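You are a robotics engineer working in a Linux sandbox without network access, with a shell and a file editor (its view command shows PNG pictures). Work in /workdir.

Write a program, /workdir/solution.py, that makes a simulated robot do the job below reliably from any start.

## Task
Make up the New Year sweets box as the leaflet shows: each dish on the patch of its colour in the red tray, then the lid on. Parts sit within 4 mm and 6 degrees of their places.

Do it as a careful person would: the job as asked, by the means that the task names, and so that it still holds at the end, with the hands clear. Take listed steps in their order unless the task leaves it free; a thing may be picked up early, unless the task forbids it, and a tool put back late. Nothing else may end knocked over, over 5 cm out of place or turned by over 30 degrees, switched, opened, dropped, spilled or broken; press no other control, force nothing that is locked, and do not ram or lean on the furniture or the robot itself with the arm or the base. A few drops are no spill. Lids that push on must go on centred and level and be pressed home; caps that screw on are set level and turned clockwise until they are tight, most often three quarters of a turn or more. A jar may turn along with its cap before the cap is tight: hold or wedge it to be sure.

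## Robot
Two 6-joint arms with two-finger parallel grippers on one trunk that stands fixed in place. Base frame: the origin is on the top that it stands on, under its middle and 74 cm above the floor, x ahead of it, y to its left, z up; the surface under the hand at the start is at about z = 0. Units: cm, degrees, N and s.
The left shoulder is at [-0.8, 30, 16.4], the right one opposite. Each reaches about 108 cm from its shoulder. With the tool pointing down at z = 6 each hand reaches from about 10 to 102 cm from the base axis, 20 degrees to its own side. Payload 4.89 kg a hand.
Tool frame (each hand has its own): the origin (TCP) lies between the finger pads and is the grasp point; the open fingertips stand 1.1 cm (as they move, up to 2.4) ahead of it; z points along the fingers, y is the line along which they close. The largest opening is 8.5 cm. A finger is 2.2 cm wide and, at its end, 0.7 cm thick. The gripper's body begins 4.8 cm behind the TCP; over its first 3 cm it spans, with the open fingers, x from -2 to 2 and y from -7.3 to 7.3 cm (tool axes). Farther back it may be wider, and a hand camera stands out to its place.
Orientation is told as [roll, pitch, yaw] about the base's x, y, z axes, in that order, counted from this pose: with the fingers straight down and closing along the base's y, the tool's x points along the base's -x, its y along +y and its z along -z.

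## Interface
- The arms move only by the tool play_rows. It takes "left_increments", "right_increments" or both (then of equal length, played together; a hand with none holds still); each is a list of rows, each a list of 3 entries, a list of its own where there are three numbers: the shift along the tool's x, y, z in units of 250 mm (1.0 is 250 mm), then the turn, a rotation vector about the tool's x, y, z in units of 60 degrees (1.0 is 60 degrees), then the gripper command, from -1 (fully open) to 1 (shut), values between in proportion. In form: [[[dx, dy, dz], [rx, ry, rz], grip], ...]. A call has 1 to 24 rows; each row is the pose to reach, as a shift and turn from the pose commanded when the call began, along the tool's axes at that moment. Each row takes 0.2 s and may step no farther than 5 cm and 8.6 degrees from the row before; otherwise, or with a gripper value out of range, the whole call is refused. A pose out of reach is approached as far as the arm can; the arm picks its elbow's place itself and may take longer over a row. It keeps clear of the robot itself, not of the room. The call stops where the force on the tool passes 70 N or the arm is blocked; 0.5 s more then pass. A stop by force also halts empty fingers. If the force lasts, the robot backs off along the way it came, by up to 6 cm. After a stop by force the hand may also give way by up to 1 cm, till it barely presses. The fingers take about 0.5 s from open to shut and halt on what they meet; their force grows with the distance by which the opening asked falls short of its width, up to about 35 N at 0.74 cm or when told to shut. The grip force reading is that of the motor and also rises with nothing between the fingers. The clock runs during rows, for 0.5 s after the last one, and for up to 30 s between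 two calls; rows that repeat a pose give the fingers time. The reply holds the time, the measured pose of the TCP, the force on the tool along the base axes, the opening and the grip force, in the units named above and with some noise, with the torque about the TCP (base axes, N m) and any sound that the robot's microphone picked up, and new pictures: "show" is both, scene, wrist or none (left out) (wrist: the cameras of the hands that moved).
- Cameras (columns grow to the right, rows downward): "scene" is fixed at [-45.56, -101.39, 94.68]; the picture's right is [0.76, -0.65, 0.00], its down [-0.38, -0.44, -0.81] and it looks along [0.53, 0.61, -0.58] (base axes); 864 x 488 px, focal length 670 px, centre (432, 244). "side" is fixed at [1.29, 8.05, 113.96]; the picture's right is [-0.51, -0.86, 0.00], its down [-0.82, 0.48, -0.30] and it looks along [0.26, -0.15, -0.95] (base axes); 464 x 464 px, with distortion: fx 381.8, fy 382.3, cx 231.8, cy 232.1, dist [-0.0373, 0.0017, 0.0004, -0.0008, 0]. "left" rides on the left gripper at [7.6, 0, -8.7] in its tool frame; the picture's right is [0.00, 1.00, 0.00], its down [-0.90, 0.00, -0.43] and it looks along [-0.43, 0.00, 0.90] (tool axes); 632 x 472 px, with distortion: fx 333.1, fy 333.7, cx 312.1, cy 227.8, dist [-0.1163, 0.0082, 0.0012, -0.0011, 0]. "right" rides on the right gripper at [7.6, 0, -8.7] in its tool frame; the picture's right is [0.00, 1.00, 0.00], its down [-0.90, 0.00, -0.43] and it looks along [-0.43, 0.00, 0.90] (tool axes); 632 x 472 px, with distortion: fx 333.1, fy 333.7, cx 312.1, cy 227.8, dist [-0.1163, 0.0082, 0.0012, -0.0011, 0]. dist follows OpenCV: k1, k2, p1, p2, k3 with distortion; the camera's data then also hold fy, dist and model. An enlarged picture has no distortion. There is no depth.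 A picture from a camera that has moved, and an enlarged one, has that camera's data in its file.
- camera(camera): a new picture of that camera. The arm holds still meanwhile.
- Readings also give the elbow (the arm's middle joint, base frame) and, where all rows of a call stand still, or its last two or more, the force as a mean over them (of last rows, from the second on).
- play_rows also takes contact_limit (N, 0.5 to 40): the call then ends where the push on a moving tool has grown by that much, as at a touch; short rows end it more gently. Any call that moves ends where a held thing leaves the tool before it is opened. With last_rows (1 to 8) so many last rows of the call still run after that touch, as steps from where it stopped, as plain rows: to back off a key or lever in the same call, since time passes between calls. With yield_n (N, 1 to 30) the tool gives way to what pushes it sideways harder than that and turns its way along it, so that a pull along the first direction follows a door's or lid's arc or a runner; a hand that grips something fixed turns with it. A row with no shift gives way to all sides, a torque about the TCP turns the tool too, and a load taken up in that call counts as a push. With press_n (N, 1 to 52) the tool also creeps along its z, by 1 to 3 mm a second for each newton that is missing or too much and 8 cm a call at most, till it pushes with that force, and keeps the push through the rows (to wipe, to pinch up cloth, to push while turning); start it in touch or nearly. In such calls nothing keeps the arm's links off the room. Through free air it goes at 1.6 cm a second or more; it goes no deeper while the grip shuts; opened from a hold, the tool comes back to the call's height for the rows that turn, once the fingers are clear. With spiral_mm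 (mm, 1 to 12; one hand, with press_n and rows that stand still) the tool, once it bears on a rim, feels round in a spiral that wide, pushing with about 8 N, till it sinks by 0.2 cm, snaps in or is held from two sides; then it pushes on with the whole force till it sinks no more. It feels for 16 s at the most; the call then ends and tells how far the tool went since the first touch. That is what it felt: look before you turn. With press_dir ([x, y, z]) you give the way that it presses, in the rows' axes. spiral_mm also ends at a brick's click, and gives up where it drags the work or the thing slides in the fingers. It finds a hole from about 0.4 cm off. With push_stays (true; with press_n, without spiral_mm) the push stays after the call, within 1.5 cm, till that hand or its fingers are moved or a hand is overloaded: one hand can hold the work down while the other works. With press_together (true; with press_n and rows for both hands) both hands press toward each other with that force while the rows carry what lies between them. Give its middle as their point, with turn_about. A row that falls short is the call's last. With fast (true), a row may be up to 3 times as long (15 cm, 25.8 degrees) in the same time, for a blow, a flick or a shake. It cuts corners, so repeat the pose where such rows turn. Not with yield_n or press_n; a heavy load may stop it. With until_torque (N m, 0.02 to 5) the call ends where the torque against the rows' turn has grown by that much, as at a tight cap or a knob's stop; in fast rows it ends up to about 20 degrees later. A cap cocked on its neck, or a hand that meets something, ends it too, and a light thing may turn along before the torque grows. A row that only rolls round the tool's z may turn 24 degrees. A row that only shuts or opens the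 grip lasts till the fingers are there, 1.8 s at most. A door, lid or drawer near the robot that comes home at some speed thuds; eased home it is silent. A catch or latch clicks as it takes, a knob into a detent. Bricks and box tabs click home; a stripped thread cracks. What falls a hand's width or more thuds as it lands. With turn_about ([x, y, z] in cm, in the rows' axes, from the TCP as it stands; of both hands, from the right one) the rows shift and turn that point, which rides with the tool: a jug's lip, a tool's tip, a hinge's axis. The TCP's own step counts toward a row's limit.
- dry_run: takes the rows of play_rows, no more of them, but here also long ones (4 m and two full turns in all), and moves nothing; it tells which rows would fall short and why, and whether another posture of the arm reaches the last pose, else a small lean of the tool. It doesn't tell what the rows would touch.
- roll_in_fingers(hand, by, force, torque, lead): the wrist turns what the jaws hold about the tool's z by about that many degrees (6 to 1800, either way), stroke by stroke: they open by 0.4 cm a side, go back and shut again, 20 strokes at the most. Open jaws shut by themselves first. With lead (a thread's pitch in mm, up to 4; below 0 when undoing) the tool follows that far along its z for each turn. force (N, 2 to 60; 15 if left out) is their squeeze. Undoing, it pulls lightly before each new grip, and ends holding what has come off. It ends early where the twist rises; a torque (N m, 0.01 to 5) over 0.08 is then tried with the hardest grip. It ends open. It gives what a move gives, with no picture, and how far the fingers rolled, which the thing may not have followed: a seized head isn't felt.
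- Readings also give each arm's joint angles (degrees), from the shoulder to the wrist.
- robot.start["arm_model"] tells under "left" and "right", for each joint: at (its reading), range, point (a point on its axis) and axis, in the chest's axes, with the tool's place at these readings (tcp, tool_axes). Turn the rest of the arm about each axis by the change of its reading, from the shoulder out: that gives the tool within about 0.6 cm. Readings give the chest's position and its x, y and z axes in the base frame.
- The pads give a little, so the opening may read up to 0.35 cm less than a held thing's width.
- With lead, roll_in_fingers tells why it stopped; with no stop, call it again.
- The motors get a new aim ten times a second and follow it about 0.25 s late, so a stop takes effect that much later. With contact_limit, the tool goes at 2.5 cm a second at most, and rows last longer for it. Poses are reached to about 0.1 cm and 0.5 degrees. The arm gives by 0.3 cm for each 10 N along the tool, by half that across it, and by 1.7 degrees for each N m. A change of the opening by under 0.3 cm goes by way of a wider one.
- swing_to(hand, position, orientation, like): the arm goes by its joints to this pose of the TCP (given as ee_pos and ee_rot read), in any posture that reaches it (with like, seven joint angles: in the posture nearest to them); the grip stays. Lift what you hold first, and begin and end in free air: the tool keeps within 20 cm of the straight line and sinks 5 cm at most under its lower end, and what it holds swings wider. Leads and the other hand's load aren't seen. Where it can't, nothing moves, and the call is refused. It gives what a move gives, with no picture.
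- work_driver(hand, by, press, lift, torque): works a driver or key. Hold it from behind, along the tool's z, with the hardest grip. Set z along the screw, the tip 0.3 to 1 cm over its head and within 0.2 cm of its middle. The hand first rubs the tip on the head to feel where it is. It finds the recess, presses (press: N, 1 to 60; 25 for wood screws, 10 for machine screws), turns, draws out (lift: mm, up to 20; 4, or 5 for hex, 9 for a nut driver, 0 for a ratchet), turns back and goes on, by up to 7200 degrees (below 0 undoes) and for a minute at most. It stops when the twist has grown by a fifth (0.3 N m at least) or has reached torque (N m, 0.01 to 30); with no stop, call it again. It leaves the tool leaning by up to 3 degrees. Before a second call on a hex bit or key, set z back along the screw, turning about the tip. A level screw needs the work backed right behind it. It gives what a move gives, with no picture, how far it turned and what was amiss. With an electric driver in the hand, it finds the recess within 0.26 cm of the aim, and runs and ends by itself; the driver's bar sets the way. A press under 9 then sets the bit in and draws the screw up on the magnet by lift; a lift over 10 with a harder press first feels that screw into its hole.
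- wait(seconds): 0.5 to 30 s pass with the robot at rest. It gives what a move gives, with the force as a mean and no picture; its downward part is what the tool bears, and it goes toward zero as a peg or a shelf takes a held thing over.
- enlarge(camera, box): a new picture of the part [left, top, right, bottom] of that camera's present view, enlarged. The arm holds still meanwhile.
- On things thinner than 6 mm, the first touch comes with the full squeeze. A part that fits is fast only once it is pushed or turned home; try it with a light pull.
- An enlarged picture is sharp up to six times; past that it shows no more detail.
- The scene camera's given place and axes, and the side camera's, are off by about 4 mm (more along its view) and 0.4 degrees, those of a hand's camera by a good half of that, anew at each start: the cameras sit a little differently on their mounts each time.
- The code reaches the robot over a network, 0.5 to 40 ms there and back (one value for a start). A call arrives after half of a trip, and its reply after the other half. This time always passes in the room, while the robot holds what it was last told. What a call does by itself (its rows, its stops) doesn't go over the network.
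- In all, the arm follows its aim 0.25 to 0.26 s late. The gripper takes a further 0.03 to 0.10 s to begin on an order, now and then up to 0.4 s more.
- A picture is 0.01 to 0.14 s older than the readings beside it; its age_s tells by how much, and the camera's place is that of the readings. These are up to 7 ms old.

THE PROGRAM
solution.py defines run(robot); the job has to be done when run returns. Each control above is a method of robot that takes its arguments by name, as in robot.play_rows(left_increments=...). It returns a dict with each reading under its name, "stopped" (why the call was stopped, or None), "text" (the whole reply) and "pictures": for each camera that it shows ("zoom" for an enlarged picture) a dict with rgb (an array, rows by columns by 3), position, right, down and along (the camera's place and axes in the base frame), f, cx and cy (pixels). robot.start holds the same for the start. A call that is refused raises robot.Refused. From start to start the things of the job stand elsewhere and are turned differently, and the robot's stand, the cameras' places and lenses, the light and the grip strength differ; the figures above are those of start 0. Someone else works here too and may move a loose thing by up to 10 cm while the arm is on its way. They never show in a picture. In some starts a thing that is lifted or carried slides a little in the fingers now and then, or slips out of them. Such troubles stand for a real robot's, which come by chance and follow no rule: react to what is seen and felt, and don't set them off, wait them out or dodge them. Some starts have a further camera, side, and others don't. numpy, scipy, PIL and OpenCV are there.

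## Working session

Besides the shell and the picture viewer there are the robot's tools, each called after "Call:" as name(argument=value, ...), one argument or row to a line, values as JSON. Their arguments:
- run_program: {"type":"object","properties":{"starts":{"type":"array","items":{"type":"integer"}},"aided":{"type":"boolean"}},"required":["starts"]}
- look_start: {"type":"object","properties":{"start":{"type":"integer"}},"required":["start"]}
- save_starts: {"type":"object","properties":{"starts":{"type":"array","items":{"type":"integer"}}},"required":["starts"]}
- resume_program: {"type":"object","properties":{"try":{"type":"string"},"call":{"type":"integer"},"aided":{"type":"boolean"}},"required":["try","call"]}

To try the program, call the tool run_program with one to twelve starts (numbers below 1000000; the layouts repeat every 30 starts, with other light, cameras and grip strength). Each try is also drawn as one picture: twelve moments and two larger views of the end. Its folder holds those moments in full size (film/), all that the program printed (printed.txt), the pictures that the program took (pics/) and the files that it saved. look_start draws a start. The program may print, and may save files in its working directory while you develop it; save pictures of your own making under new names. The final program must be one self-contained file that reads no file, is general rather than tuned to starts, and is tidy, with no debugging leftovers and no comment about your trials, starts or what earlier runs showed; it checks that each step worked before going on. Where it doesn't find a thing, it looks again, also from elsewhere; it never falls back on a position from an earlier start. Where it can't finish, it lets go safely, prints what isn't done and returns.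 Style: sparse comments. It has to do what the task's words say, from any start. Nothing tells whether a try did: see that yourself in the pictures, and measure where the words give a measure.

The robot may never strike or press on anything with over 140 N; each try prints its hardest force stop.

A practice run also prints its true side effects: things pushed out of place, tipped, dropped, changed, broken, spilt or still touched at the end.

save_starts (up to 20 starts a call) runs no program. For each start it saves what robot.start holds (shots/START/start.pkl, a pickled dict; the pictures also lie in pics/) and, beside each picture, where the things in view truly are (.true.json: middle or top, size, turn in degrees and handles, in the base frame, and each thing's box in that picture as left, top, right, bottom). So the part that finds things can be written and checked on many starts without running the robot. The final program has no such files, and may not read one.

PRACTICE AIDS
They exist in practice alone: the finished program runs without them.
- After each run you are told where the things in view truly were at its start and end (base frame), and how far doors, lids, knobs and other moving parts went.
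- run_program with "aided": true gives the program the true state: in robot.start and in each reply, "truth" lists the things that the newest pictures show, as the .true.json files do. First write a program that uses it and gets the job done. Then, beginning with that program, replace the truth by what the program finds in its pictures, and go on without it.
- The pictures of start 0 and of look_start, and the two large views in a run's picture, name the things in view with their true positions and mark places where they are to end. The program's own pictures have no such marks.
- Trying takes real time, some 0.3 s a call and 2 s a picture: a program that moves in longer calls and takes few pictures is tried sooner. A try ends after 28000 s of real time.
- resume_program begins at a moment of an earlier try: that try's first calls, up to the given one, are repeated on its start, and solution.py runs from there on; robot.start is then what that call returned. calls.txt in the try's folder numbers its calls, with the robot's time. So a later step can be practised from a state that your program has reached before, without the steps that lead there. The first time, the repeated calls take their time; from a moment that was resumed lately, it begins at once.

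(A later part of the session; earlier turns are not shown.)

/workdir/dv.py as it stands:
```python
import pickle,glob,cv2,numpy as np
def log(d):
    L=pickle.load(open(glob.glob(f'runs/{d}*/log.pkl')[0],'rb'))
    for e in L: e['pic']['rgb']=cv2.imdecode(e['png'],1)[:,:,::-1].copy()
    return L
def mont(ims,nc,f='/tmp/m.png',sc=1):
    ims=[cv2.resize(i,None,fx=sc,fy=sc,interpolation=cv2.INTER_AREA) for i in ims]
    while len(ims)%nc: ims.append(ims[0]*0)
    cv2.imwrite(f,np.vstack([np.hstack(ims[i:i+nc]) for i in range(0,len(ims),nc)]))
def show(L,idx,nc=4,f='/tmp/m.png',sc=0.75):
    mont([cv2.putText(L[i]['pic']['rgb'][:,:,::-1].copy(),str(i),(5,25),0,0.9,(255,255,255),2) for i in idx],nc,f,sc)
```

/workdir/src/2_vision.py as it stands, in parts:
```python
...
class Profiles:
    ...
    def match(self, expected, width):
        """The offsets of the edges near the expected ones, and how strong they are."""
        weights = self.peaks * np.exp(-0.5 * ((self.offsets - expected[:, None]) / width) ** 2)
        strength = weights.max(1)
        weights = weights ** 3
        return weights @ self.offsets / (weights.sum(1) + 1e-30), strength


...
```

Call:
run_program(
  starts=[6,13,14,15,16,18],
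  aided=true,
)

```text
start 6: the program ran to its end; ended at 1236 s after 435 calls; force stops 0; side effects: none; picture: runs/023_start6/film.png
truly, at the start (base frame, cm): pink petal dish middle [11.2, 1.8, 1.9], turned -37.0 degrees; yellow petal dish middle [23.7, 49.1, 1.9], turned -156.0 degrees; green petal dish middle [36.2, 29.7, 1.9], turned -160.0 degrees; blue petal dish middle [24.1, -24.6, 1.9], turned 178.0 degrees; purple petal dish middle [18.0, 29.5, 1.9], turned -4.0 degrees; round centre dish middle [39.2, 54.6, 1.9], turned 47.0 degrees; gift tray lid middle [44.4, -18.5, 3.6], turned -86.0 degrees; leaflet middle [57.2, 18.1, 13.3], turned -87.0 degrees; round gift tray middle [32.0, 12.0, 1.1], turned -90.0 degrees
truly, at the end (base frame, cm): pink petal dish middle [11.2, 1.8, 1.9], turned -37.0 degrees; yellow petal dish middle [35.8, 23.7, 2.9], turned -23.0 degrees; green petal dish middle [36.5, 30.4, 1.9], turned -152.0 degrees; blue petal dish middle [24.1, -24.6, 1.9], turned 178.0 degrees; purple petal dish middle [33.8, 6.4, 2.5], turned -72.0 degrees; round centre dish middle [39.2, 54.6, 1.9], turned 47.0 degrees; gift tray lid middle [44.4, -18.5, 3.6], turned -86.0 degrees
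low NOT SEEN
  [94] t=1027 call 376 look left inspect/<genexpr>/views_of [42.4 24.  20.7] gap 0.01
    target yellow NOT SEEN
    play right to [43.86 21.57 20.67] at [44.19 21.34 20.62] [] F [0.2, -0.4, -0.5] M [0.02, 0.01, 0.0] gap 8.51  []
  [95] t=1045 call 381 look right inspect/<genexpr>/views_of [44.2 21.3 20.6] gap 8.51
    target yellow NOT SEEN
  [96] t=1054 call 384 look right inspect/<genexpr>/views_of [41.2 15.  31.5] gap 8.51
    target yellow NOT SEEN
  [97] t=1068 call 387 look right inspect/<genexpr>/views_of [42.5 19.1 20.7] gap 8.51
    target yellow NOT SEEN
  [98] t=1083 call 391 look right inspect/<genexpr>/views_of [42.6 20.1 20.8] gap 8.51
    target yellow NOT SEEN
the yellow part was not found
inspect ['yellow'] t=1083
    no way right [ 38. -31.  34.] yaw 0 lean 0
    no way right [ 34. -12.  34.] yaw 0 lean 0
    no way right [ 26. -12.  32.] yaw 0 lean 30
    no way right [ 36. -33.  32.] yaw 0 lean 35
  [99] t=1103 call 396 look left inspect/<genexpr>/tour [38.1 31.  34.1] gap 0.01
    target yellow NOT SEEN
    play left to [34. 12. 34.] at [33.78 12.36 33.74] [] F [0.4, 0.1, 0.2] M [-0.01, 0.02, 0.0] gap 0.01  []
  [100] t=1113 call 399 look left inspect/<genexpr>/tour [33.8 12.4 33.7] gap 0.01
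    target yellow NOT SEEN
  [101] t=1122 call 402 look left inspect/<genexpr>/tour [26.1 11.8 32.1] gap 0.01
    target yellow NOT SEEN
  [102] t=1132 call 405 look left inspect/<genexpr>/tour [35.9 32.9 31.9] gap 0.01
    target yellow NOT SEEN
  [103] t=1144 call 410 look right inspect/<genexpr>/tour [ 43.9 -40.   34.3] gap 8.51
    target yellow NOT SEEN
  [104] t=1154 call 413 look right inspect/<genexpr>/tour [ 50.  -25.9  36. ] gap 8.51
    target yellow NOT SEEN
  [105] t=1166 call 416 look right inspect/<genexpr>/tour [ 20.1 -12.1  31.9] gap 8.51
    target yellow NOT SEEN
  [106] t=1175 call 419 look right inspect/<genexpr>/tour [ 32.  -23.9  32. ] gap 8.51
    target yellow NOT SEEN
  [107] t=1189 call 424 look left inspect/<genexpr>/tour [43.9 39.8 34.3] gap 0.01
    target yellow NOT SEEN
  [108] t=1201 call 427 look left inspect/<genexpr>/tour [50.1 25.8 35.9] gap 0.01
    target yellow NOT SEEN
  [109] t=1214 call 430 look left inspect/<genexpr>/tour [20.  12.1 31.8] gap 0.01
    target yellow NOT SEEN
  [110] t=1224 call 433 look left inspect/<genexpr>/tour [32.  24.3 32. ] gap 0.01
    target yellow NOT SEEN
the yellow part was not found
Not done: yellow, pink, blue, green, centre, lid
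real 2051 s cpu 757 s looks 111

start 13: the program ran to its end; ended at 680 s after 391 calls; force stops 1, the hardest at 70 N; side effects: none; picture: runs/023_start13/film.png
truly, at the start (base frame, cm): pink petal dish middle [19.4, -15.2, 1.9], turned 112.0 degrees; yellow petal dish middle [19.9, 35.7, 1.9], turned 3.0 degrees; green petal dish middle [47.6, 37.2, 1.9], turned -44.0 degrees; blue petal dish middle [22.2, -33.6, 1.9], turned -110.0 degrees; purple petal dish middle [9.2, 14.3, 1.9], turned 21.0 degrees; round centre dish middle [45.1, 22.9, 1.9], turned 179.0 degrees; gift tray lid middle [40.8, -22.8, 3.6], turned -84.0 degrees; leaflet middle [62.4, 2.0, 13.3], turned -90.0 degrees; round gift tray middle [32.0, 2.0, 1.1], turned -90.0 degrees
truly, at the end (base frame, cm): pink petal dish middle [37.9, 2.0, 2.5], turned -1.0 degrees; yellow petal dish middle [33.7, 7.6, 2.5], turned 71.0 degrees; green petal dish middle [27.3, 5.5, 2.5], turned 144.0 degrees; blue petal dish middle [27.3, -1.5, 2.5], turned -143.0 degrees; purple petal dish middle [33.7, -3.6, 2.5], turned -73.0 degrees; round centre dish middle [32.0, 2.1, 3.9], turned 159.0 degrees; gift tray lid middle [37.8, -19.1, 3.6], turned -92.0 degrees
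 part was not felt
pick ['centre'] t=642
slide ['centre'] t=642
  [82] t=644 call 366 look left advance/slide/confirm [32.2  2.7 14.4] gap 0.0
      saw centre [30.47  3.49  1.33] yaw -95.2 tilt 27.7 ASKEW off seat 2.22 27.8  ERR [-0.85  0.99 -0.89] yaw 0.0 tilt 27.7/50
    play left to [32.12  2.88  8.76] at [32.19  2.63  9.67] [] F [-0.5, 2.4, 24.7] M [-0.03, -0.03, -0.01] gap 0.0  []
the left arm stopped: out of reach
pick ['centre'] t=648
slide ['centre'] t=648
    play left to [32.19  2.63 12.  ] at [32.13  2.79 11.21] [] F [-0.7, 0.6, 0.2] M [0.0, -0.03, -0.02] gap 0.0  []
the left arm stopped: out of reach
pick ['centre'] t=650
slide ['centre'] t=650
  [83] t=652 call 373 look left advance/slide/confirm [32.   2.7 14.6] gap 0.0
      saw centre [30.41  3.55  1.34] yaw -95.5 tilt 28.1 ASKEW off seat 2.29 28.2  ERR [-0.8   1.02 -0.88] yaw 0.0 tilt 28.1/50
    play left to [31.99  2.74  8.78] at [32.04  2.65  9.67] [] F [-0.6, 1.8, 20.2] M [-0.02, -0.02, 0.01] gap 0.0  []
the left arm stopped: out of reach
pick ['centre'] t=656
slide ['centre'] t=656
    play left to [32.04  2.65 12.  ] at [31.95  2.76 11.08] [] F [-0.7, -0.4, 0.7] M [-0.02, 0.04, -0.01] gap 0.0  []
the left arm stopped: out of reach
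pick ['centre'] t=658
slide ['centre'] t=658
  [84] t=661 call 380 look left advance/slide/confirm [32.   2.7 14.6] gap 0.0
      saw centre [30.35  3.23  1.35] yaw -93.2 tilt 28.3 ASKEW off seat 2.18 28.3  ERR [-0.89  0.87 -0.87] yaw 0.0 tilt 28.3/50
    play left to [31.93  2.38  8.78] at [32.1   2.34  9.72] [] F [0.2, 0.5, 3.3] M [0.04, -0.01, -0.02] gap 0.0 stopped in row 3 (left hand): the force on the tool passed its limit a []
the left arm stopped: stopped in row 3 (left hand): the force on the tool passed its limit at 70 N (the readings are from after the stop); the commanded pose is now the measured one
pick ['centre'] t=665
slide ['centre'] t=665
  [85] t=668 call 385 look left advance/slide/confirm [32.   2.7 14.7] gap 0.0
      saw centre [30.57  3.48  1.25] yaw -94.8 tilt 26.5 ASKEW off seat 2.14 26.6  ERR [-0.67  0.99 -0.95] yaw 0.0 tilt 26.5/50
    play left to [32.3   2.96  8.63] at [32.49  2.83  9.69] [] F [-2.6, 3.6, 28.8] M [-0.03, 0.11, -0.01] gap 0.0  []
the left arm stopped: out of reach
pick ['centre'] t=672
slide ['centre'] t=672
    play left to [32.49  2.83 12.  ] at [32.4   2.95 10.93] [] F [-0.6, 0.1, -0.1] M [-0.06, -0.01, 0.02] gap 0.0  []
the left arm stopped: out of reach
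Not done: centre, lid
real 1212 s cpu 254 s looks 86

start 14: the program ran to its end; ended at 321 s after 199 calls; force stops 0; side effects: none; picture: runs/023_start14/film.png
truly, at the start (base frame, cm): pink petal dish middle [19.0, -13.0, 1.9], turned -40.0 degrees; yellow petal dish middle [30.5, 37.2, 1.9], turned -22.0 degrees; green petal dish middle [42.8, 23.4, 1.9], turned -70.0 degrees; blue petal dish middle [20.6, -30.6, 1.9], turned 80.0 degrees; purple petal dish middle [7.7, 21.5, 1.9], turned 153.0 degrees; round centre dish middle [41.4, 38.9, 1.9], turned -28.0 degrees; gift tray lid middle [42.5, -19.0, 3.6], turned -90.0 degrees; leaflet middle [62.4, 7.0, 13.3], turned -90.0 degrees; round gift tray middle [32.0, 7.0, 1.1], turned -90.0 degrees
truly, at the end (base frame, cm): pink petal dish middle [19.0, -13.0, 1.9], turned -40.0 degrees; yellow petal dish middle [30.5, 37.2, 1.9], turned -22.0 degrees; green petal dish middle [42.8, 23.4, 1.9], turned -70.0 degrees; blue petal dish middle [20.6, -30.6, 1.9], turned 80.0 degrees; purple petal dish middle [34.8, 1.5, 3.5], turned -69.0 degrees; round centre dish middle [41.4, 38.9, 1.9], turned -28.0 degrees; gift tray lid middle [42.5, -19.0, 3.6], turned -90.0 degrees
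pick ['purple'] t=277
slide ['purple'] t=277
  [38] t=281 call 173 look left advance/slide/confirm [34.6  1.8 15.4] gap 0.01
      saw purple [35.11  0.65  1.87] yaw -69.1 tilt 24.5 ASKEW off seat 1.89 24.7  ERR [-0.04 -0.06  0.06] yaw -0.1 tilt 24.5/25
      touch left to [34.58  1.86  6.5 ] at [34.48  1.91  8.12] ['contact_limit'] F [0.5, -0.6, 1.6] M [0.0, -0.02, 0.02] gap 0.01 stopped in row 6 (left hand): the force on the tool changed by as much []
    play left to [33.11  5.13  8.12] at [33.16  5.08  7.44] ['press_n', 'press_dir'] F [-0.4, -0.4, -0.2] M [-0.01, 0.02, 0.02] gap 0.01  []
  [39] t=290 call 179 look left work/advance/slide [33.2  5.2 15.9] gap 0.01
      saw purple [35.16  0.94  1.47] yaw -69.7 tilt 17.7 ASKEW off seat 1.53 17.9  ERR [ 0.04  0.02 -0.25] yaw -0.7 tilt 17.7/25
pick ['purple'] t=290
slide ['purple'] t=290
  [40] t=294 call 182 look left advance/slide/confirm [34.6  1.7 15. ] gap 0.01
      saw purple [35.12  0.63  1.85] yaw -69.2 tilt 24.5 ASKEW off seat 1.88 24.7  ERR [-0.03 -0.08  0.04] yaw -0.2 tilt 24.5/25
      touch left to [34.66  1.37  6.62] at [34.71  1.36  8.38] ['contact_limit'] F [-0.1, 0.4, 1.1] M [-0.03, -0.02, 0.02] gap 0.01 stopped in row 6 (left hand): the force on the tool changed by as much []
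    play left to [34.32  2.06  8.38] at [34.29  2.01  8.15] ['press_n', 'press_dir'] F [0.2, 0.0, -0.2] M [0.03, -0.01, -0.01] gap 0.01  []
  [41] t=303 call 188 look left work/advance/slide [34.3  2.  16.7] gap 0.01
      saw purple [35.06  0.63  1.83] yaw -69.2 tilt 24.6 ASKEW off seat 1.86 24.8  ERR [-0.06 -0.07  0.03] yaw -0.2 tilt 24.6/25
pick ['purple'] t=303
slide ['purple'] t=303
  [42] t=306 call 191 look left advance/slide/confirm [34.5  1.8 15.2] gap 0.01
      saw purple [35.3  1.   1.2] yaw -69.5 tilt 19.5 ASKEW off seat 1.57 19.7  ERR [ 0.12  0.1  -0.53] yaw -0.5 tilt 19.5/25
      touch left to [34.8   2.21  5.96] at [34.89  2.27  8.05] ['contact_limit'] F [0.1, 0.3, 0.6] M [-0.03, -0.04, -0.03] gap 0.01 stopped in row 4 (left hand): the force on the tool changed by as much []
    play left to [33.59  5.52  8.05] at [33.59  5.59  7.19] ['press_n', 'press_dir'] F [0.8, -0.4, 0.4] M [-0.01, 0.01, 0.01] gap 0.01  []
  [43] t=315 call 197 look left work/advance/slide [33.5  5.6 15.7] gap 0.01
      saw purple [35.07  0.65  1.78] yaw -69.3 tilt 24.2 ASKEW off seat 1.81 24.3  ERR [-0.06 -0.06 -0.02] yaw -0.3 tilt 24.2/25
Not done: purple, yellow, pink, blue, green, centre, lid
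real 612 s cpu 113 s looks 44

start 15: the program ran to its end; ended at 431 s after 268 calls; force stops 0; side effects: none; picture: runs/023_start15/film.png
truly, at the start (base frame, cm): pink petal dish middle [12.6, -3.8, 1.9], turned -163.0 degrees; yellow petal dish middle [28.5, 45.5, 1.9], turned -124.0 degrees; green petal dish middle [35.7, 30.9, 1.9], turned -166.0 degrees; blue petal dish middle [20.3, -27.0, 1.9], turned 43.0 degrees; purple petal dish middle [8.5, 17.6, 1.9], turned 105.0 degrees; round centre dish middle [39.8, 46.6, 1.9], turned -86.0 degrees; gift tray lid middle [39.8, -17.7, 3.6], turned -78.0 degrees; leaflet middle [62.4, 12.0, 13.3], turned -90.0 degrees; round gift tray middle [32.0, 12.0, 1.1], turned -90.0 degrees
truly, at the end (base frame, cm): pink petal dish middle [12.6, -3.8, 1.9], turned -163.0 degrees; yellow petal dish middle [33.8, 17.8, 3.5], turned 73.0 degrees; green petal dish middle [35.7, 30.9, 1.9], turned -166.0 degrees; blue petal dish middle [20.3, -27.0, 1.9], turned 43.0 degrees; purple petal dish middle [33.8, 6.4, 2.5], turned -72.0 degrees; round centre dish middle [39.8, 46.6, 1.9], turned -86.0 degrees; gift tray lid middle [39.8, -17.7, 3.6], turned -78.0 degrees
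0.7 tilt 25.1/25
pick ['yellow'] t=386
slide ['yellow'] t=386
  [52] t=389 call 242 look left advance/slide/confirm [33.7 17.4 15.4] gap 0.01
      saw yellow [34.04 18.7   1.8 ] yaw 72.6 tilt 25.2 ASKEW off seat 1.56 25.2  ERR [-0.02  0.06 -0.02] yaw 0.6 tilt 25.2/25
      touch left to [33.64 17.42  6.41] at [33.71 17.43  8.11] ['contact_limit'] F [0.2, 0.7, 0.0] M [-0.01, -0.03, -0.01] gap 0.01 stopped in row 6 (left hand): the force on the tool changed by as much []
    play left to [33.47 16.67  8.11] at [33.43 16.67  7.79] ['press_n', 'press_dir'] F [0.2, -0.4, 0.1] M [0.02, 0.01, 0.04] gap 0.01  []
  [53] t=399 call 248 look left work/advance/slide [33.6 16.4 16.1] gap 0.01
      saw yellow [34.01 18.7   1.84] yaw 72.6 tilt 25.1 ASKEW off seat 1.59 25.1  ERR [-0.05  0.06  0.03] yaw -0.4 tilt 25.1/25
pick ['yellow'] t=399
slide ['yellow'] t=399
  [54] t=403 call 251 look left advance/slide/confirm [33.4 17.6 15.5] gap 0.01
      saw yellow [34.42 18.35  1.02] yaw 74.0 tilt 20.8 ASKEW off seat 0.95 20.9  ERR [ 0.23 -0.1  -0.74] yaw 1.0 tilt 20.8/25
      touch left to [34.02 17.06  5.73] at [33.95 17.07  7.98] ['contact_limit'] F [0.5, -0.8, 0.5] M [-0.04, -0.04, 0.02] gap 0.01 stopped in row 3 (left hand): the force on the tool changed by as much []
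    play left to [33.71 16.31  7.98] at [33.68 16.37  7.77] ['press_n', 'press_dir'] F [-0.5, 0.0, 0.3] M [0.03, 0.04, 0.01] gap 0.01  []
  [55] t=411 call 257 look left work/advance/slide [33.6 16.5 16.2] gap 0.01
      saw yellow [34.01 18.71  1.83] yaw 72.8 tilt 25.1 ASKEW off seat 1.58 25.1  ERR [-0.05  0.07  0.01] yaw -0.2 tilt 25.1/25
pick ['yellow'] t=411
slide ['yellow'] t=411
  [56] t=415 call 260 look left advance/slide/confirm [33.6 17.3 15.3] gap 0.01
      saw yellow [34.01 18.68  1.81] yaw 72.7 tilt 25.0 ASKEW off seat 1.57 25.1  ERR [-0.06  0.04 -0.  ] yaw -0.3 tilt 25.0/25
      touch left to [33.6  17.41  6.42] at [33.62 17.26  8.03] ['contact_limit'] F [0.2, -0.3, 1.1] M [-0.02, -0.04, -0.02] gap 0.01 stopped in row 6 (left hand): the force on the tool changed by as much []
    play left to [33.38 16.5   8.03] at [33.35 16.53  7.81] ['press_n', 'press_dir'] F [0.0, -0.2, 0.4] M [0.0, 0.0, -0.02] gap 0.01  []
  [57] t=424 call 266 look left work/advance/slide [33.3 16.5 16.3] gap 0.01
      saw yellow [34.04 18.7   1.83] yaw 72.8 tilt 25.1 ASKEW off seat 1.58 25.1  ERR [-0.03  0.05  0.02] yaw -0.2 tilt 25.1/25
Not done: yellow, pink, blue, green, centre, lid
real 848 s cpu 150 s looks 58

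start 16: the program ran to its end; ended at 1287 s after 490 calls; force stops 0; side effects: none; picture: runs/023_start16/film.png
truly, at the start (base frame, cm): pink petal dish middle [9.4, -16.8, 1.9], turned 40.0 degrees; yellow petal dish middle [8.1, 22.5, 1.9], turned -21.0 degrees; green petal dish middle [39.6, 20.6, 1.9], turned 143.0 degrees; blue petal dish middle [21.8, -28.4, 1.9], turned 164.0 degrees; purple petal dish middle [22.2, 21.6, 1.9], turned -38.0 degrees; round centre dish middle [47.5, 32.6, 1.9], turned 14.0 degrees; gift tray lid middle [37.5, -24.0, 3.6], turned -90.0 degrees; leaflet middle [57.4, 2.0, 13.3], turned -90.0 degrees; round gift tray middle [27.0, 2.0, 1.1], turned -90.0 degrees
truly, at the end (base frame, cm): pink petal dish middle [32.9, 2.0, 2.5], turned 0.0 degrees; yellow petal dish middle [28.8, 7.6, 2.5], turned 72.0 degrees; green petal dish middle [14.8, 10.6, 2.9], turned 53.0 degrees; blue petal dish middle [22.3, -1.5, 2.5], turned -144.0 degrees; purple petal dish middle [28.9, -3.5, 2.5], turned -72.0 degrees; round centre dish middle [47.5, 32.6, 1.9], turned 14.0 degrees; gift tray lid middle [37.5, -24.0, 3.6], turned -90.0 degrees
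   target green NOT SEEN
  [107] t=1066 call 428 look right inspect/<genexpr>/tour [ 49.9 -25.9  35.9] gap 6.39
    target green NOT SEEN
  [108] t=1078 call 431 look right inspect/<genexpr>/tour [ 20.  -12.1  32.2] gap 6.39
    target green NOT SEEN
  [109] t=1090 call 434 look right inspect/<genexpr>/tour [ 32. -24.  32.] gap 6.39
    target green NOT SEEN
the green part was not found
inspect ['green'] t=1090
  [110] t=1100 call 437 look right inspect/<genexpr>/tour [ 38.  -30.8  33.9] gap 6.39
    target green NOT SEEN
  [111] t=1109 call 440 look right inspect/<genexpr>/tour [ 34.1 -12.   34. ] gap 6.39
    target green NOT SEEN
  [112] t=1120 call 443 look right inspect/<genexpr>/tour [ 26.2 -12.3  32. ] gap 6.39
    target green NOT SEEN
  [113] t=1131 call 446 look right inspect/<genexpr>/tour [ 36.  -32.9  32.2] gap 6.39
    target green NOT SEEN
  [114] t=1145 call 451 look left inspect/<genexpr>/tour [38.2 31.1 33.8] gap 0.02
    target green NOT SEEN
  [115] t=1156 call 454 look left inspect/<genexpr>/tour [33.7 11.8 34. ] gap 0.02
    target green NOT SEEN
  [116] t=1167 call 457 look left inspect/<genexpr>/tour [26.  12.1 31.9] gap 0.02
    target green NOT SEEN
    play left to [36. 33. 32.] at [36.31 32.81 32.22] [] F [1.2, -0.4, 0.0] M [0.0, 0.0, 0.01] gap 0.02  []
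  [117] t=1178 call 460 look left inspect/<genexpr>/tour [36.3 32.8 32.2] gap 0.02
    target green NOT SEEN
    play left to [36. 27. 58.] at [35.6  27.06 57.76] [] F [0.8, 0.3, -0.4] M [0.02, 0.01, -0.03] gap 0.02  []
  [118] t=1193 call 465 look right inspect/<genexpr>/tour [ 44.3 -40.   34. ] gap 6.39
    target green NOT SEEN
  [119] t=1203 call 468 look right inspect/<genexpr>/tour [ 50.2 -26.1  35.9] gap 6.39
    target green NOT SEEN
  [120] t=1215 call 471 look right inspect/<genexpr>/tour [ 19.9 -12.1  31.8] gap 6.39
    target green NOT SEEN
  [121] t=1228 call 474 look right inspect/<genexpr>/tour [ 32.1 -24.   32. ] gap 6.39
    target green NOT SEEN
  [122] t=1241 call 479 look left inspect/<genexpr>/tour [44.2 40.  34. ] gap 0.02
    target green NOT SEEN
  [123] t=1251 call 482 look left inspect/<genexpr>/tour [50.  25.9 35.9] gap 0.02
    target green NOT SEEN
  [124] t=1264 call 485 look left inspect/<genexpr>/tour [20.2 12.  32.2] gap 0.02
    target green NOT SEEN
  [125] t=1277 call 488 look left inspect/<genexpr>/tour [31.8 24.1 32. ] gap 0.02
    target green NOT SEEN
the green part was not found
Not done: green, centre, lid
real 2232 s cpu 779 s looks 126

start 18: the program ran to its end; ended at 506 s after 284 calls; force stops 0; side effects: none; picture: runs/023_start18/film.png
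truly, at the start (base frame, cm): pink petal dish middle [12.1, -10.4, 1.9], turned -72.0 degrees; yellow petal dish middle [21.6, 35.7, 1.9], turned 91.0 degrees; green petal dish middle [32.2, 24.1, 1.9], turned -132.0 degrees; blue petal dish middle [17.0, -22.9, 1.9], turned 16.0 degrees; purple petal dish middle [16.7, 21.5, 1.9], turned -115.0 degrees; round centre dish middle [60.4, 34.6, 1.9], turned -149.0 degrees; gift tray lid middle [40.6, -29.3, 3.6], turned -84.0 degrees; leaflet middle [62.4, 2.0, 13.3], turned -90.0 degrees; round gift tray middle [32.0, 2.0, 1.1], turned -90.0 degrees
truly, at the end (base frame, cm): pink petal dish middle [38.6, 2.1, 3.6], turned 1.0 degrees; yellow petal dish middle [33.8, 7.6, 2.5], turned 72.0 degrees; green petal dish middle [32.2, 24.1, 1.9], turned -132.0 degrees; blue petal dish middle [17.0, -22.9, 1.9], turned 16.0 degrees; purple petal dish middle [33.8, -3.5, 2.5], turned -72.0 degrees; round centre dish middle [60.4, 34.6, 1.9], turned -149.0 degrees; gift tray lid middle [40.6, -29.3, 3.6], turned -84.0 degrees
ch right to [38.    2.3   6.45] at [38.08  2.34  8.46] ['contact_limit'] F [0.2, -0.4, 1.6] M [0.02, -0.03, -0.03] gap 0.04 stopped in row 6 (right hand): the force on the tool changed by as muc []
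    play right to [34.6   2.68  8.46] at [34.49  2.67  7.53] ['press_n', 'press_dir'] F [-0.3, -0.1, -0.8] M [0.03, 0.0, 0.05] gap 0.04  []
  [58] t=453 call 261 look right work/advance/slide [34.4  2.6 16.1] gap 0.04
      saw pink [39.87  2.34  2.38] yaw -0.4 tilt 36.8 ASKEW off seat 2.62 36.8  ERR [0.07 0.08 0.25] yaw -1.4 tilt 36.8/29
pick ['pink'] t=453
slide ['pink'] t=453
  [59] t=464 call 264 look right advance/slide/confirm [38.   2.  15.5] gap 0.04
      saw pink [39.51  2.04  1.97] yaw 0.7 tilt 28.3 ASKEW off seat 2.08 28.3  ERR [-0.07 -0.03  0.01] yaw -0.3 tilt 28.3/29
the pink part lies otherwise than it had been seen
pick ['pink'] t=464
slide ['pink'] t=464
  [60] t=468 call 267 look right advance/slide/confirm [37.9  2.1 15.3] gap 0.04
      saw pink [39.44  2.05  1.92] yaw 0.7 tilt 27.0 ASKEW off seat 2.00 27.0  ERR [-0.1  -0.03 -0.03] yaw -0.3 tilt 27.0/29
      touch right to [37.91  2.12  6.4 ] at [37.91  2.19  8.39] ['contact_limit'] F [-0.3, -0.2, 0.6] M [0.0, 0.01, -0.04] gap 0.04 stopped in row 6 (right hand): the force on the tool changed by as muc []
    play right to [34.41  2.31  8.39] at [34.44  2.26  7.52] ['press_n', 'press_dir'] F [0.0, -0.3, -0.1] M [-0.02, 0.01, 0.01] gap 0.04  []
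  [61] t=478 call 273 look right work/advance/slide [34.4  2.2 16. ] gap 0.04
      saw pink [39.64  2.24  2.01] yaw 0.5 tilt 30.6 ASKEW off seat 2.20 30.6  ERR [0.   0.05 0.  ] yaw -0.5 tilt 30.6/29
pick ['pink'] t=478
slide ['pink'] t=478
  [62] t=489 call 276 look right advance/slide/confirm [38.   2.1 15.3] gap 0.04
      saw pink [39.51  2.16  1.98] yaw 0.3 tilt 28.2 ASKEW off seat 2.08 28.2  ERR [-0.06  0.02  0.02] yaw -0.7 tilt 28.2/29
      touch right to [37.84  1.98  6.37] at [37.87  2.02  8.33] ['contact_limit'] F [0.6, -0.1, 0.4] M [-0.01, -0.03, 0.01] gap 0.04 stopped in row 6 (right hand): the force on the tool changed by as muc []
    play right to [34.38  1.7   8.33] at [34.36  1.69  7.59] ['press_n', 'press_dir'] F [-0.3, -0.1, 0.9] M [0.01, -0.02, 0.01] gap 0.04  []
  [63] t=499 call 282 look right work/advance/slide [34.3  1.7 16.2] gap 0.04
      saw pink [39.15  2.13  1.86] yaw 0.6 tilt 22.4 ASKEW off seat 1.74 22.4  ERR [-0.25 -0.01 -0.02] yaw -0.4 tilt 22.4/29
Not done: pink, blue, green, centre, lid
real 941 s cpu 202 s looks 64
```

```bash
cd /workdir; for s in 6 13 14 15 16 18; do echo "=== $s"; grep -n -A14 INJECTED runs/023_start$s/printed.txt | grep -v -e 'look' | cut -c1-170; done | head -230
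```

```text
=== 6
35:INJECTED drop purple z 3.4 off [3.8 0. ]
36-the purple part has slipped from the fingers
37-recover ['left'] t=174
38-inspect ['purple'] t=175
40-      saw purple [35.01  2.73  1.59] yaw -74.7 tilt 38.7 ASKEW off seat 3.93 38.8  ERR [ 0.05 -0.01 -0.08] yaw 0.3 tilt 38.7/39
41-review [] t=177
43-pick ['purple'] t=180
45-      saw purple [35.01  2.71  1.7 ] yaw -74.9 tilt 39.4 ASKEW off seat 3.96 39.4  ERR [ 0.05 -0.04  0.02] yaw 0.1 tilt 39.4/39
47-      saw purple [35.03  2.69  1.69] yaw -74.9 tilt 39.2 ASKEW off seat 3.99 39.2  ERR [ 0.07 -0.06  0.02] yaw 0.1 tilt 39.2/39
48-place ['left', 'purple'] t=200
--
79:INJECTED drop yellow z 3.4 off [4.27 0.  ]
80-the yellow part has slipped from the fingers
81-recover ['left'] t=288
82-inspect ['yellow'] t=289
84-    target yellow NOT SEEN
86-    target yellow NOT SEEN
88-    target yellow NOT SEEN
90-    target yellow NOT SEEN
92-    target yellow NOT SEEN
=== 13
61:INJECTED drop yellow z 5.7 off [-0.04 -2.21]
62-the yellow part has slipped from the fingers
63-recover ['left'] t=226
64-inspect ['yellow'] t=227
66-      saw yellow [35.41  6.89  1.47] yaw 95.7 tilt 12.2 ASKEW off seat 1.99 27.4  ERR [-0.16 -0.24 -0.17] yaw -2.3 tilt 12.2/18
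67-review [] t=228
69-      saw purple [33.63 -3.66  0.6 ] yaw -72.0 tilt 0.0  off seat 0.11 0.4  ERR [-0.09 -0.08  0.  ] yaw 0.0 tilt 0.0/0
70-pick ['yellow'] t=237
72-      saw yellow [35.68  7.6   1.77] yaw 97.4 tilt 18.0 ASKEW off seat 2.15 30.3  ERR [ 0.02 -0.02  0.06] yaw -0.6 tilt 18.0/18
73-the yellow part lies otherwise than it had been seen
74-pick ['yellow'] t=242
--
159:INJECTED drop green z 5.7 off [ 0.83 -2.02]
160-the green part has slipped from the fingers
161-recover ['left'] t=488
162-inspect ['green'] t=490
164-      saw green [27.89  7.45  1.02] yaw 144.3 tilt 17.5 ASKEW off seat 2.09 17.6  ERR [-0.19  0.05 -1.95] yaw 6.3 tilt 17.5/34
165-review [] t=496
167-      saw blue [27.18 -1.63  0.6 ] yaw -143.3 tilt 0.0  off seat 0.23 1.1  ERR [-0.05 -0.08  0.  ] yaw -0.3 tilt 0.0/0
168-      saw pink [37.9   1.98  0.6 ] yaw 0.4 tilt 0.0  off seat 0.02 0.7  ERR [-0.08 -0.03  0.  ] yaw 0.4 tilt 0.0/0
169-      saw purple [33.65 -3.65  0.6 ] yaw -72.0 tilt 0.0  off seat 0.08 0.3  ERR [-0.08 -0.07  0.  ] yaw -0.0 tilt 0.0/0
170-      saw yellow [33.76  7.71  0.6 ] yaw 71.8 tilt 0.0  off seat 0.02 0.2  ERR [-0.06  0.03 -0.  ] yaw -0.2 tilt 0.0/0
171-pick ['green'] t=501
172-slide ['green'] t=501
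--
206:INJECTED drop centre z 5.7 off 2.267707266954836
207-the centre part has slipped from the fingers
208-recover ['left'] t=590
209-inspect ['centre'] t=591
211-      saw centre [30.25  3.28  1.52] yaw -93.8 tilt 33.0 ASKEW off seat 2.29 33.1  ERR [-0.74  0.94 -0.79] yaw 0.0 tilt 33.0/50
212-review [] t=593
214-      saw blue [27.15 -1.63  0.6 ] yaw -143.0 tilt 0.0  off seat 0.18 1.3  ERR [-0.08 -0.08  0.  ] yaw -0.0 tilt 0.0/0
215-      saw green [27.12  5.56  0.6 ] yaw 143.4 tilt 0.0  off seat 0.04 0.2  ERR [-0.11  0.01  0.  ] yaw -0.6 tilt 0.0/0
216-      saw pink [37.95  1.97  0.6 ] yaw -0.0 tilt 0.0  off seat 0.04 0.4  ERR [-0.04 -0.03 -0.  ] yaw -0.0 tilt 0.0/0
217-      saw purple [33.66 -3.7   0.6 ] yaw -71.6 tilt 0.0  off seat 0.07 0.7  ERR [-0.07 -0.02  0.  ] yaw 0.4 tilt 0.0/0
218-      saw yellow [33.77  7.71  0.6 ] yaw 71.9 tilt 0.0  off seat 0.03 0.3  ERR [-0.06  0.03  0.  ] yaw -0.1 tilt 0.0/0
219-pick ['centre'] t=598
220-slide ['centre'] t=598
=== 14
36:INJECTED drop purple z 3.4 off [0.79 0.  ]
37-the purple part has slipped from the fingers
38-recover ['left'] t=170
39-inspect ['purple'] t=171
41-      saw purple [35.02  0.58  1.83] yaw -69.6 tilt 24.5 ASKEW off seat 1.83 24.7  ERR [ 0.08 -0.03  0.03] yaw -0.6 tilt 24.5/25
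42-review [] t=173
44-pick ['purple'] t=176
46-      saw purple [35.03  0.57  1.93] yaw -69.3 tilt 24.6 ASKEW off seat 1.91 24.7  ERR [ 0.07 -0.04  0.12] yaw -0.3 tilt 24.6/25
47-the purple part lies otherwise than it had been seen
48-pick ['purple'] t=180
49-slide ['purple'] t=180
=== 15
36:INJECTED drop purple z 3.4 off [2.21 0.  ]
37-the purple part has slipped from the fingers
38-recover ['left'] t=163
39-inspect ['purple'] t=164
41-      saw purple [34.61  3.78  2.3 ] yaw -72.6 tilt 5.1 ASKEW off seat 3.17 5.1  ERR [-0.06 -0.18  0.09] yaw 0.4 tilt 5.1/0
42-review [] t=173
44-pick ['purple'] t=176
46-      saw purple [34.69  4.02  2.22] yaw -72.6 tilt 0.5 ASKEW off seat 2.95 0.7  ERR [-0.03 -0.09  0.02] yaw 0.4 tilt 0.5/0
48-      saw purple [34.69  4.02  2.23] yaw -72.6 tilt 0.3 ASKEW off seat 2.94 0.8  ERR [-0.03 -0.09  0.03] yaw 0.4 tilt 0.3/0
49-place ['left', 'purple'] t=189
--
78:INJECTED drop yellow z 3.4 off [0.93 0.  ]
79-the yellow part has slipped from the fingers
80-recover ['left'] t=270
81-inspect ['yellow'] t=271
83-      saw yellow [34.13 18.65  1.81] yaw 71.9 tilt 25.1 ASKEW off seat 1.56 25.1  ERR [-0.06  0.02 -0.01] yaw -0.1 tilt 25.1/25
84-review [] t=273
86-      saw purple [33.84  6.33  0.6 ] yaw -72.3 tilt 0.0  off seat 0.03 0.3  ERR [0.01 0.01 0.  ] yaw -0.3 tilt 0.0/0
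87-pick ['yellow'] t=276
89-      saw yellow [34.15 18.66  1.82] yaw 71.8 tilt 25.1 ASKEW off seat 1.58 25.1  ERR [-0.03  0.02  0.  ] yaw -0.2 tilt 25.1/25
90-the yellow part lies otherwise than it had been seen
91-pick ['yellow'] t=281
92-slide ['yellow'] t=281
=== 16
68:INJECTED drop yellow z 5.7 off [-2.19  1.08]
69-the yellow part has slipped from the fingers
70-recover ['left'] t=233
71-inspect ['yellow'] t=234
73-      saw yellow [27.29  6.33  1.56] yaw 72.0 tilt 2.5 ASKEW off seat 2.29 2.5  ERR [0.01 0.08 0.06] yaw -0.0 tilt 2.5/1
74-review [] t=236
76-      saw purple [28.87 -3.59  0.6 ] yaw -72.1 tilt 0.0  off seat 0.06 0.6  ERR [-0.06 -0.01  0.  ] yaw -0.1 tilt 0.0/0
77-pick ['yellow'] t=240
79-      saw yellow [27.32  6.26  1.57] yaw 71.9 tilt 1.0 ASKEW off seat 2.33 1.0  ERR [0.02 0.07 0.07] yaw -0.1 tilt 1.0/1
81-      saw yellow [27.33  6.23  1.58] yaw 71.9 tilt 0.6 ASKEW off seat 2.32 0.8  ERR [0.02 0.05 0.08] yaw -0.1 tilt 0.6/1
82-place ['left', 'yellow'] t=253
--
140:INJECTED drop green z 3.4 off [3.69 0.  ]
141-the green part has slipped from the fingers
142-recover ['left'] t=414
143-inspect ['green'] t=415
145-    target green NOT SEEN
147-    target green NOT SEEN
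149-    target green NOT SEEN
151-    target green NOT SEEN
153-    target green NOT SEEN
=== 18
35:INJECTED drop purple z 5.7 off [-1.35 -0.07]
36-the purple part has slipped from the fingers
37-recover ['left'] t=151
38-inspect ['purple'] t=152
40-      saw purple [34.41 -2.17  1.24] yaw -72.2 tilt 11.5 ASKEW off seat 1.73 11.6  ERR [ 0.06 -0.05 -0.18] yaw -0.2 tilt 11.5/14
41-review [] t=153
43-pick ['purple'] t=156
45-      saw purple [34.25 -2.12  1.51] yaw -71.9 tilt 13.5 ASKEW off seat 1.88 13.5  ERR [-0.06 -0.08  0.08] yaw 0.1 tilt 13.5/14
47-      saw purple [34.27 -2.1   1.48] yaw -72.0 tilt 13.5 ASKEW off seat 1.86 13.5  ERR [-0.04 -0.05  0.04] yaw 0.0 tilt 13.5/14
48-place ['left', 'purple'] t=171
--
88:INJECTED drop pink z 3.4 off [1.49 0.  ]
89-the pink part has slipped from the fingers
90-recover ['right'] t=278
91-inspect ['pink'] t=280
93-      saw pink [39.64  2.1   2.01] yaw 0.5 tilt 29.4 ASKEW off seat 2.08 29.4  ERR [ 0.04 -0.02  0.02] yaw 0.5 tilt 29.4/30
94-review [] t=284
96-      saw purple [33.83 -3.63  0.6 ] yaw -72.3 tilt 0.0  off seat 0.04 0.6  ERR [ 0.   -0.05  0.  ] yaw -0.3 tilt 0.0/0
97-      saw yellow [33.75  7.73  0.6 ] yaw 72.3 tilt 0.0  off seat 0.03 0.0  ERR [0.03 0.05 0.  ] yaw 0.3 tilt 0.0/0
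98-pick ['pink'] t=288
99-slide ['pink'] t=288
101-      saw pink [39.54  2.04  1.96] yaw 0.6 tilt 27.6 ASKEW off seat 2.11 27.6  ERR [-0.02 -0.02  0.01] yaw 0.6 tilt 27.6/30
102-      touch right to [37.94  2.01  6.4 ] at [37.91  1.98  8.38] ['contact_limit'] F [-0.9, 0.6, 0.3] M [0.0, 0.01, -0.02] gap 0.01 stopped in row 5 (right hand): the 
```

```bash
cd /workdir; export OMP_NUM_THREADS=1; cat > t24.py <<'E'
from dv import *
ims=[]
for s,idx in ((6,(33,-17)),(13,(-12,-1)),(14,(-24,-2)),(15,(-22,-1)),(16,(-60,-1)),(18,(-22,-2))):
    L=log(f'023_start{s}')
    for i in idx: ims.append(cv2.putText(L[i]['pic']['rgb'][:,:,::-1].copy(),f'{s}:{i%len(L)}',(5,25),0,0.9,(255,255,255),2))
mont(ims,4,sc=0.75)
E
python3 t24.py
```

```text
(no output)
```

View /tmp/m.png

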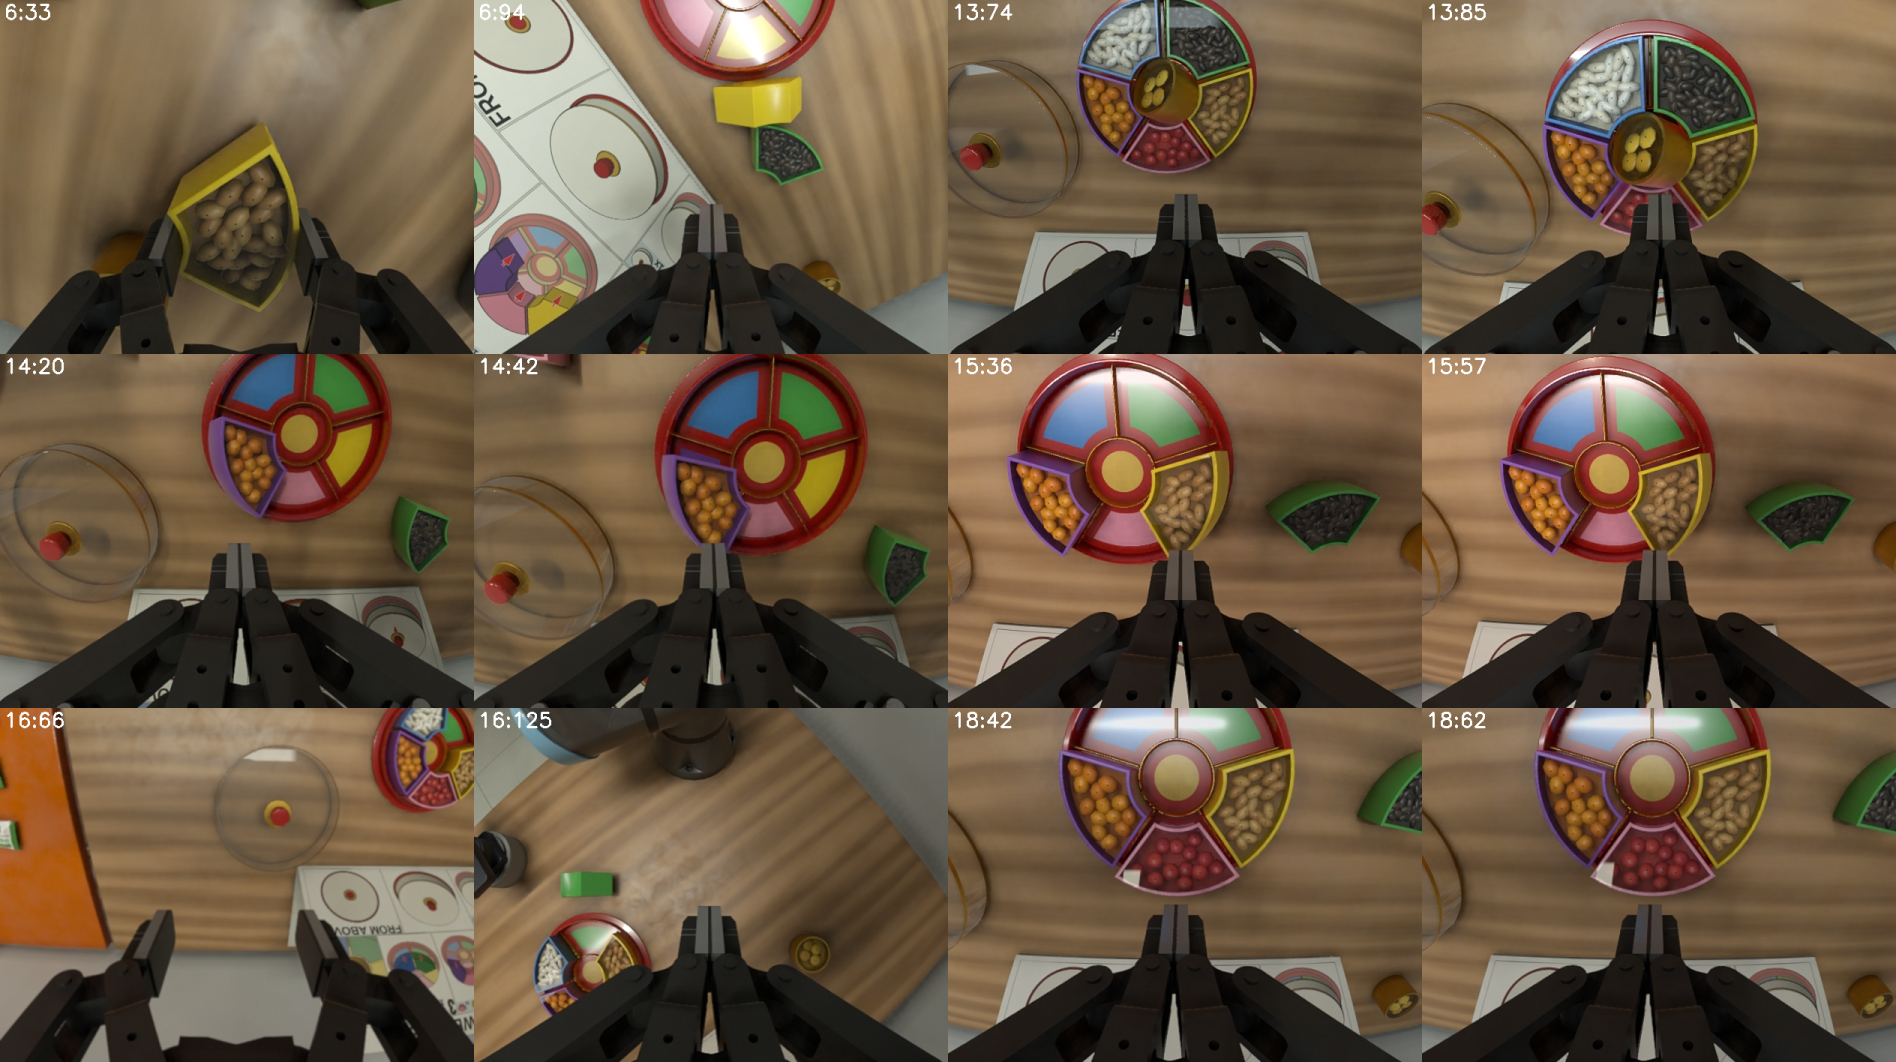

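```bash
cd /workdir; export OMP_NUM_THREADS=1; cat > t25.py <<'E'
import re,glob,numpy as np,pickle
for d in sorted(glob.glob('runs/02[0-3]_*')):
    try: T=open(d+'/printed.txt').read().split('\n')
    except: continue
    tray=None; held=None
    for i,l in enumerate(T):
        m=re.match(r'   tray \[ *([-\d.]+) +([-\d.]+)',l)
        if m: tray=np.array(m.groups(),float)
        m=re.match(r'.*saw (\w+) \[ *([-\d.]+) +([-\d.]+) +([-\d.]+)',l)
        if m: last=m.groups()
        if l.startswith('place'): start=np.array(last[1:3],float); t0=l.split('t=')[1]; n=0
        if 'held' in l: n+=1
        if 'slipped' in l and 'INJ' not in T[i-1]:
            name=l.split()[1]; t1=T[i+1].split('t=')[-1]
            for k in T[i:]:
                m=re.match(r'.*saw %s \[ *([-\d.]+) +([-\d.]+) +([-\d.]+)'%name,k)
                if m: p=np.array(m.groups(),float); break
            print(d[5:],name,'looks',n,'dt',t0,t1,'moved %.1f'%np.linalg.norm(p[:2]-start),'from tray: start %.1f landed %.1f'%(np.linalg.norm(start-tray),np.linalg.norm(p[:2]-tray)),'z',p[2])
E
python3 t25.py; grep -c '^place' runs/02[0-2]*/printed.txt | awk -F: '{s+=$2} END {print s}'
```

```text
020_start0 pink looks 2 dt 341 348 moved 1.1 from tray: start 20.0 landed 20.5 z 0.0
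020_start0 pink looks 2 dt 393 403 moved 6.9 from tray: start 20.5 landed 15.7 z -0.0
022_start10 blue looks 2 dt 346 359 moved 11.6 from tray: start 39.8 landed 29.2 z 0.0
022_start10 lid looks 1 dt 544 548 moved 0.6 from tray: start 40.3 landed 39.8 z 0.0
022_start10 lid looks 2 dt 577 582 moved 0.9 from tray: start 39.8 landed 39.7 z 0.0
022_start11 green looks 2 dt 376 380 moved 0.5 from tray: start 22.2 landed 21.9 z -0.0
022_start11 green looks 2 dt 417 423 moved 1.0 from tray: start 21.9 landed 21.2 z 0.0
022_start11 green looks 2 dt 452 456 moved 2.2 from tray: start 21.3 landed 23.1 z -0.0
022_start12 purple looks 2 dt 138 144 moved 11.0 from tray: start 17.1 landed 18.8 z -0.0
022_start12 pink looks 2 dt 303 311 moved 28.7 from tray: start 24.1 landed 13.7 z -0.0
022_start12 green looks 2 dt 488 492 moved 2.5 from tray: start 21.0 landed 19.3 z -0.0
022_start4 yellow looks 2 dt 206 212 moved 17.5 from tray: start 40.3 landed 24.0 z 0.0
022_start4 blue looks 2 dt 359 364 moved 3.7 from tray: start 31.0 landed 27.7 z 0.0
022_start4 blue looks 2 dt 401 406 moved 3.5 from tray: start 27.7 landed 24.3 z 0.0
022_start4 blue looks 2 dt 443 447 moved 0.8 from tray: start 24.3 landed 24.9 z 0.0
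022_start4 blue looks 2 dt 484 489 moved 1.7 from tray: start 24.9 landed 25.9 z 0.0
022_start4 lid looks 2 dt 676 682 moved 4.7 from tray: start 37.5 landed 33.0 z 0.0
022_start5 yellow looks 2 dt 208 216 moved 10.5 from tray: start 29.4 landed 18.9 z 0.0
022_start5 green looks 2 dt 423 435 moved 24.3 from tray: start 21.4 landed 15.4 z -0.0
022_start5 centre looks 2 dt 508 513 moved 1.8 from tray: start 38.0 landed 36.3 z -0.0
022_start7 lid looks 1 dt 477 481 moved 1.6 from tray: start 40.0 landed 39.5 z 0.0
112
```

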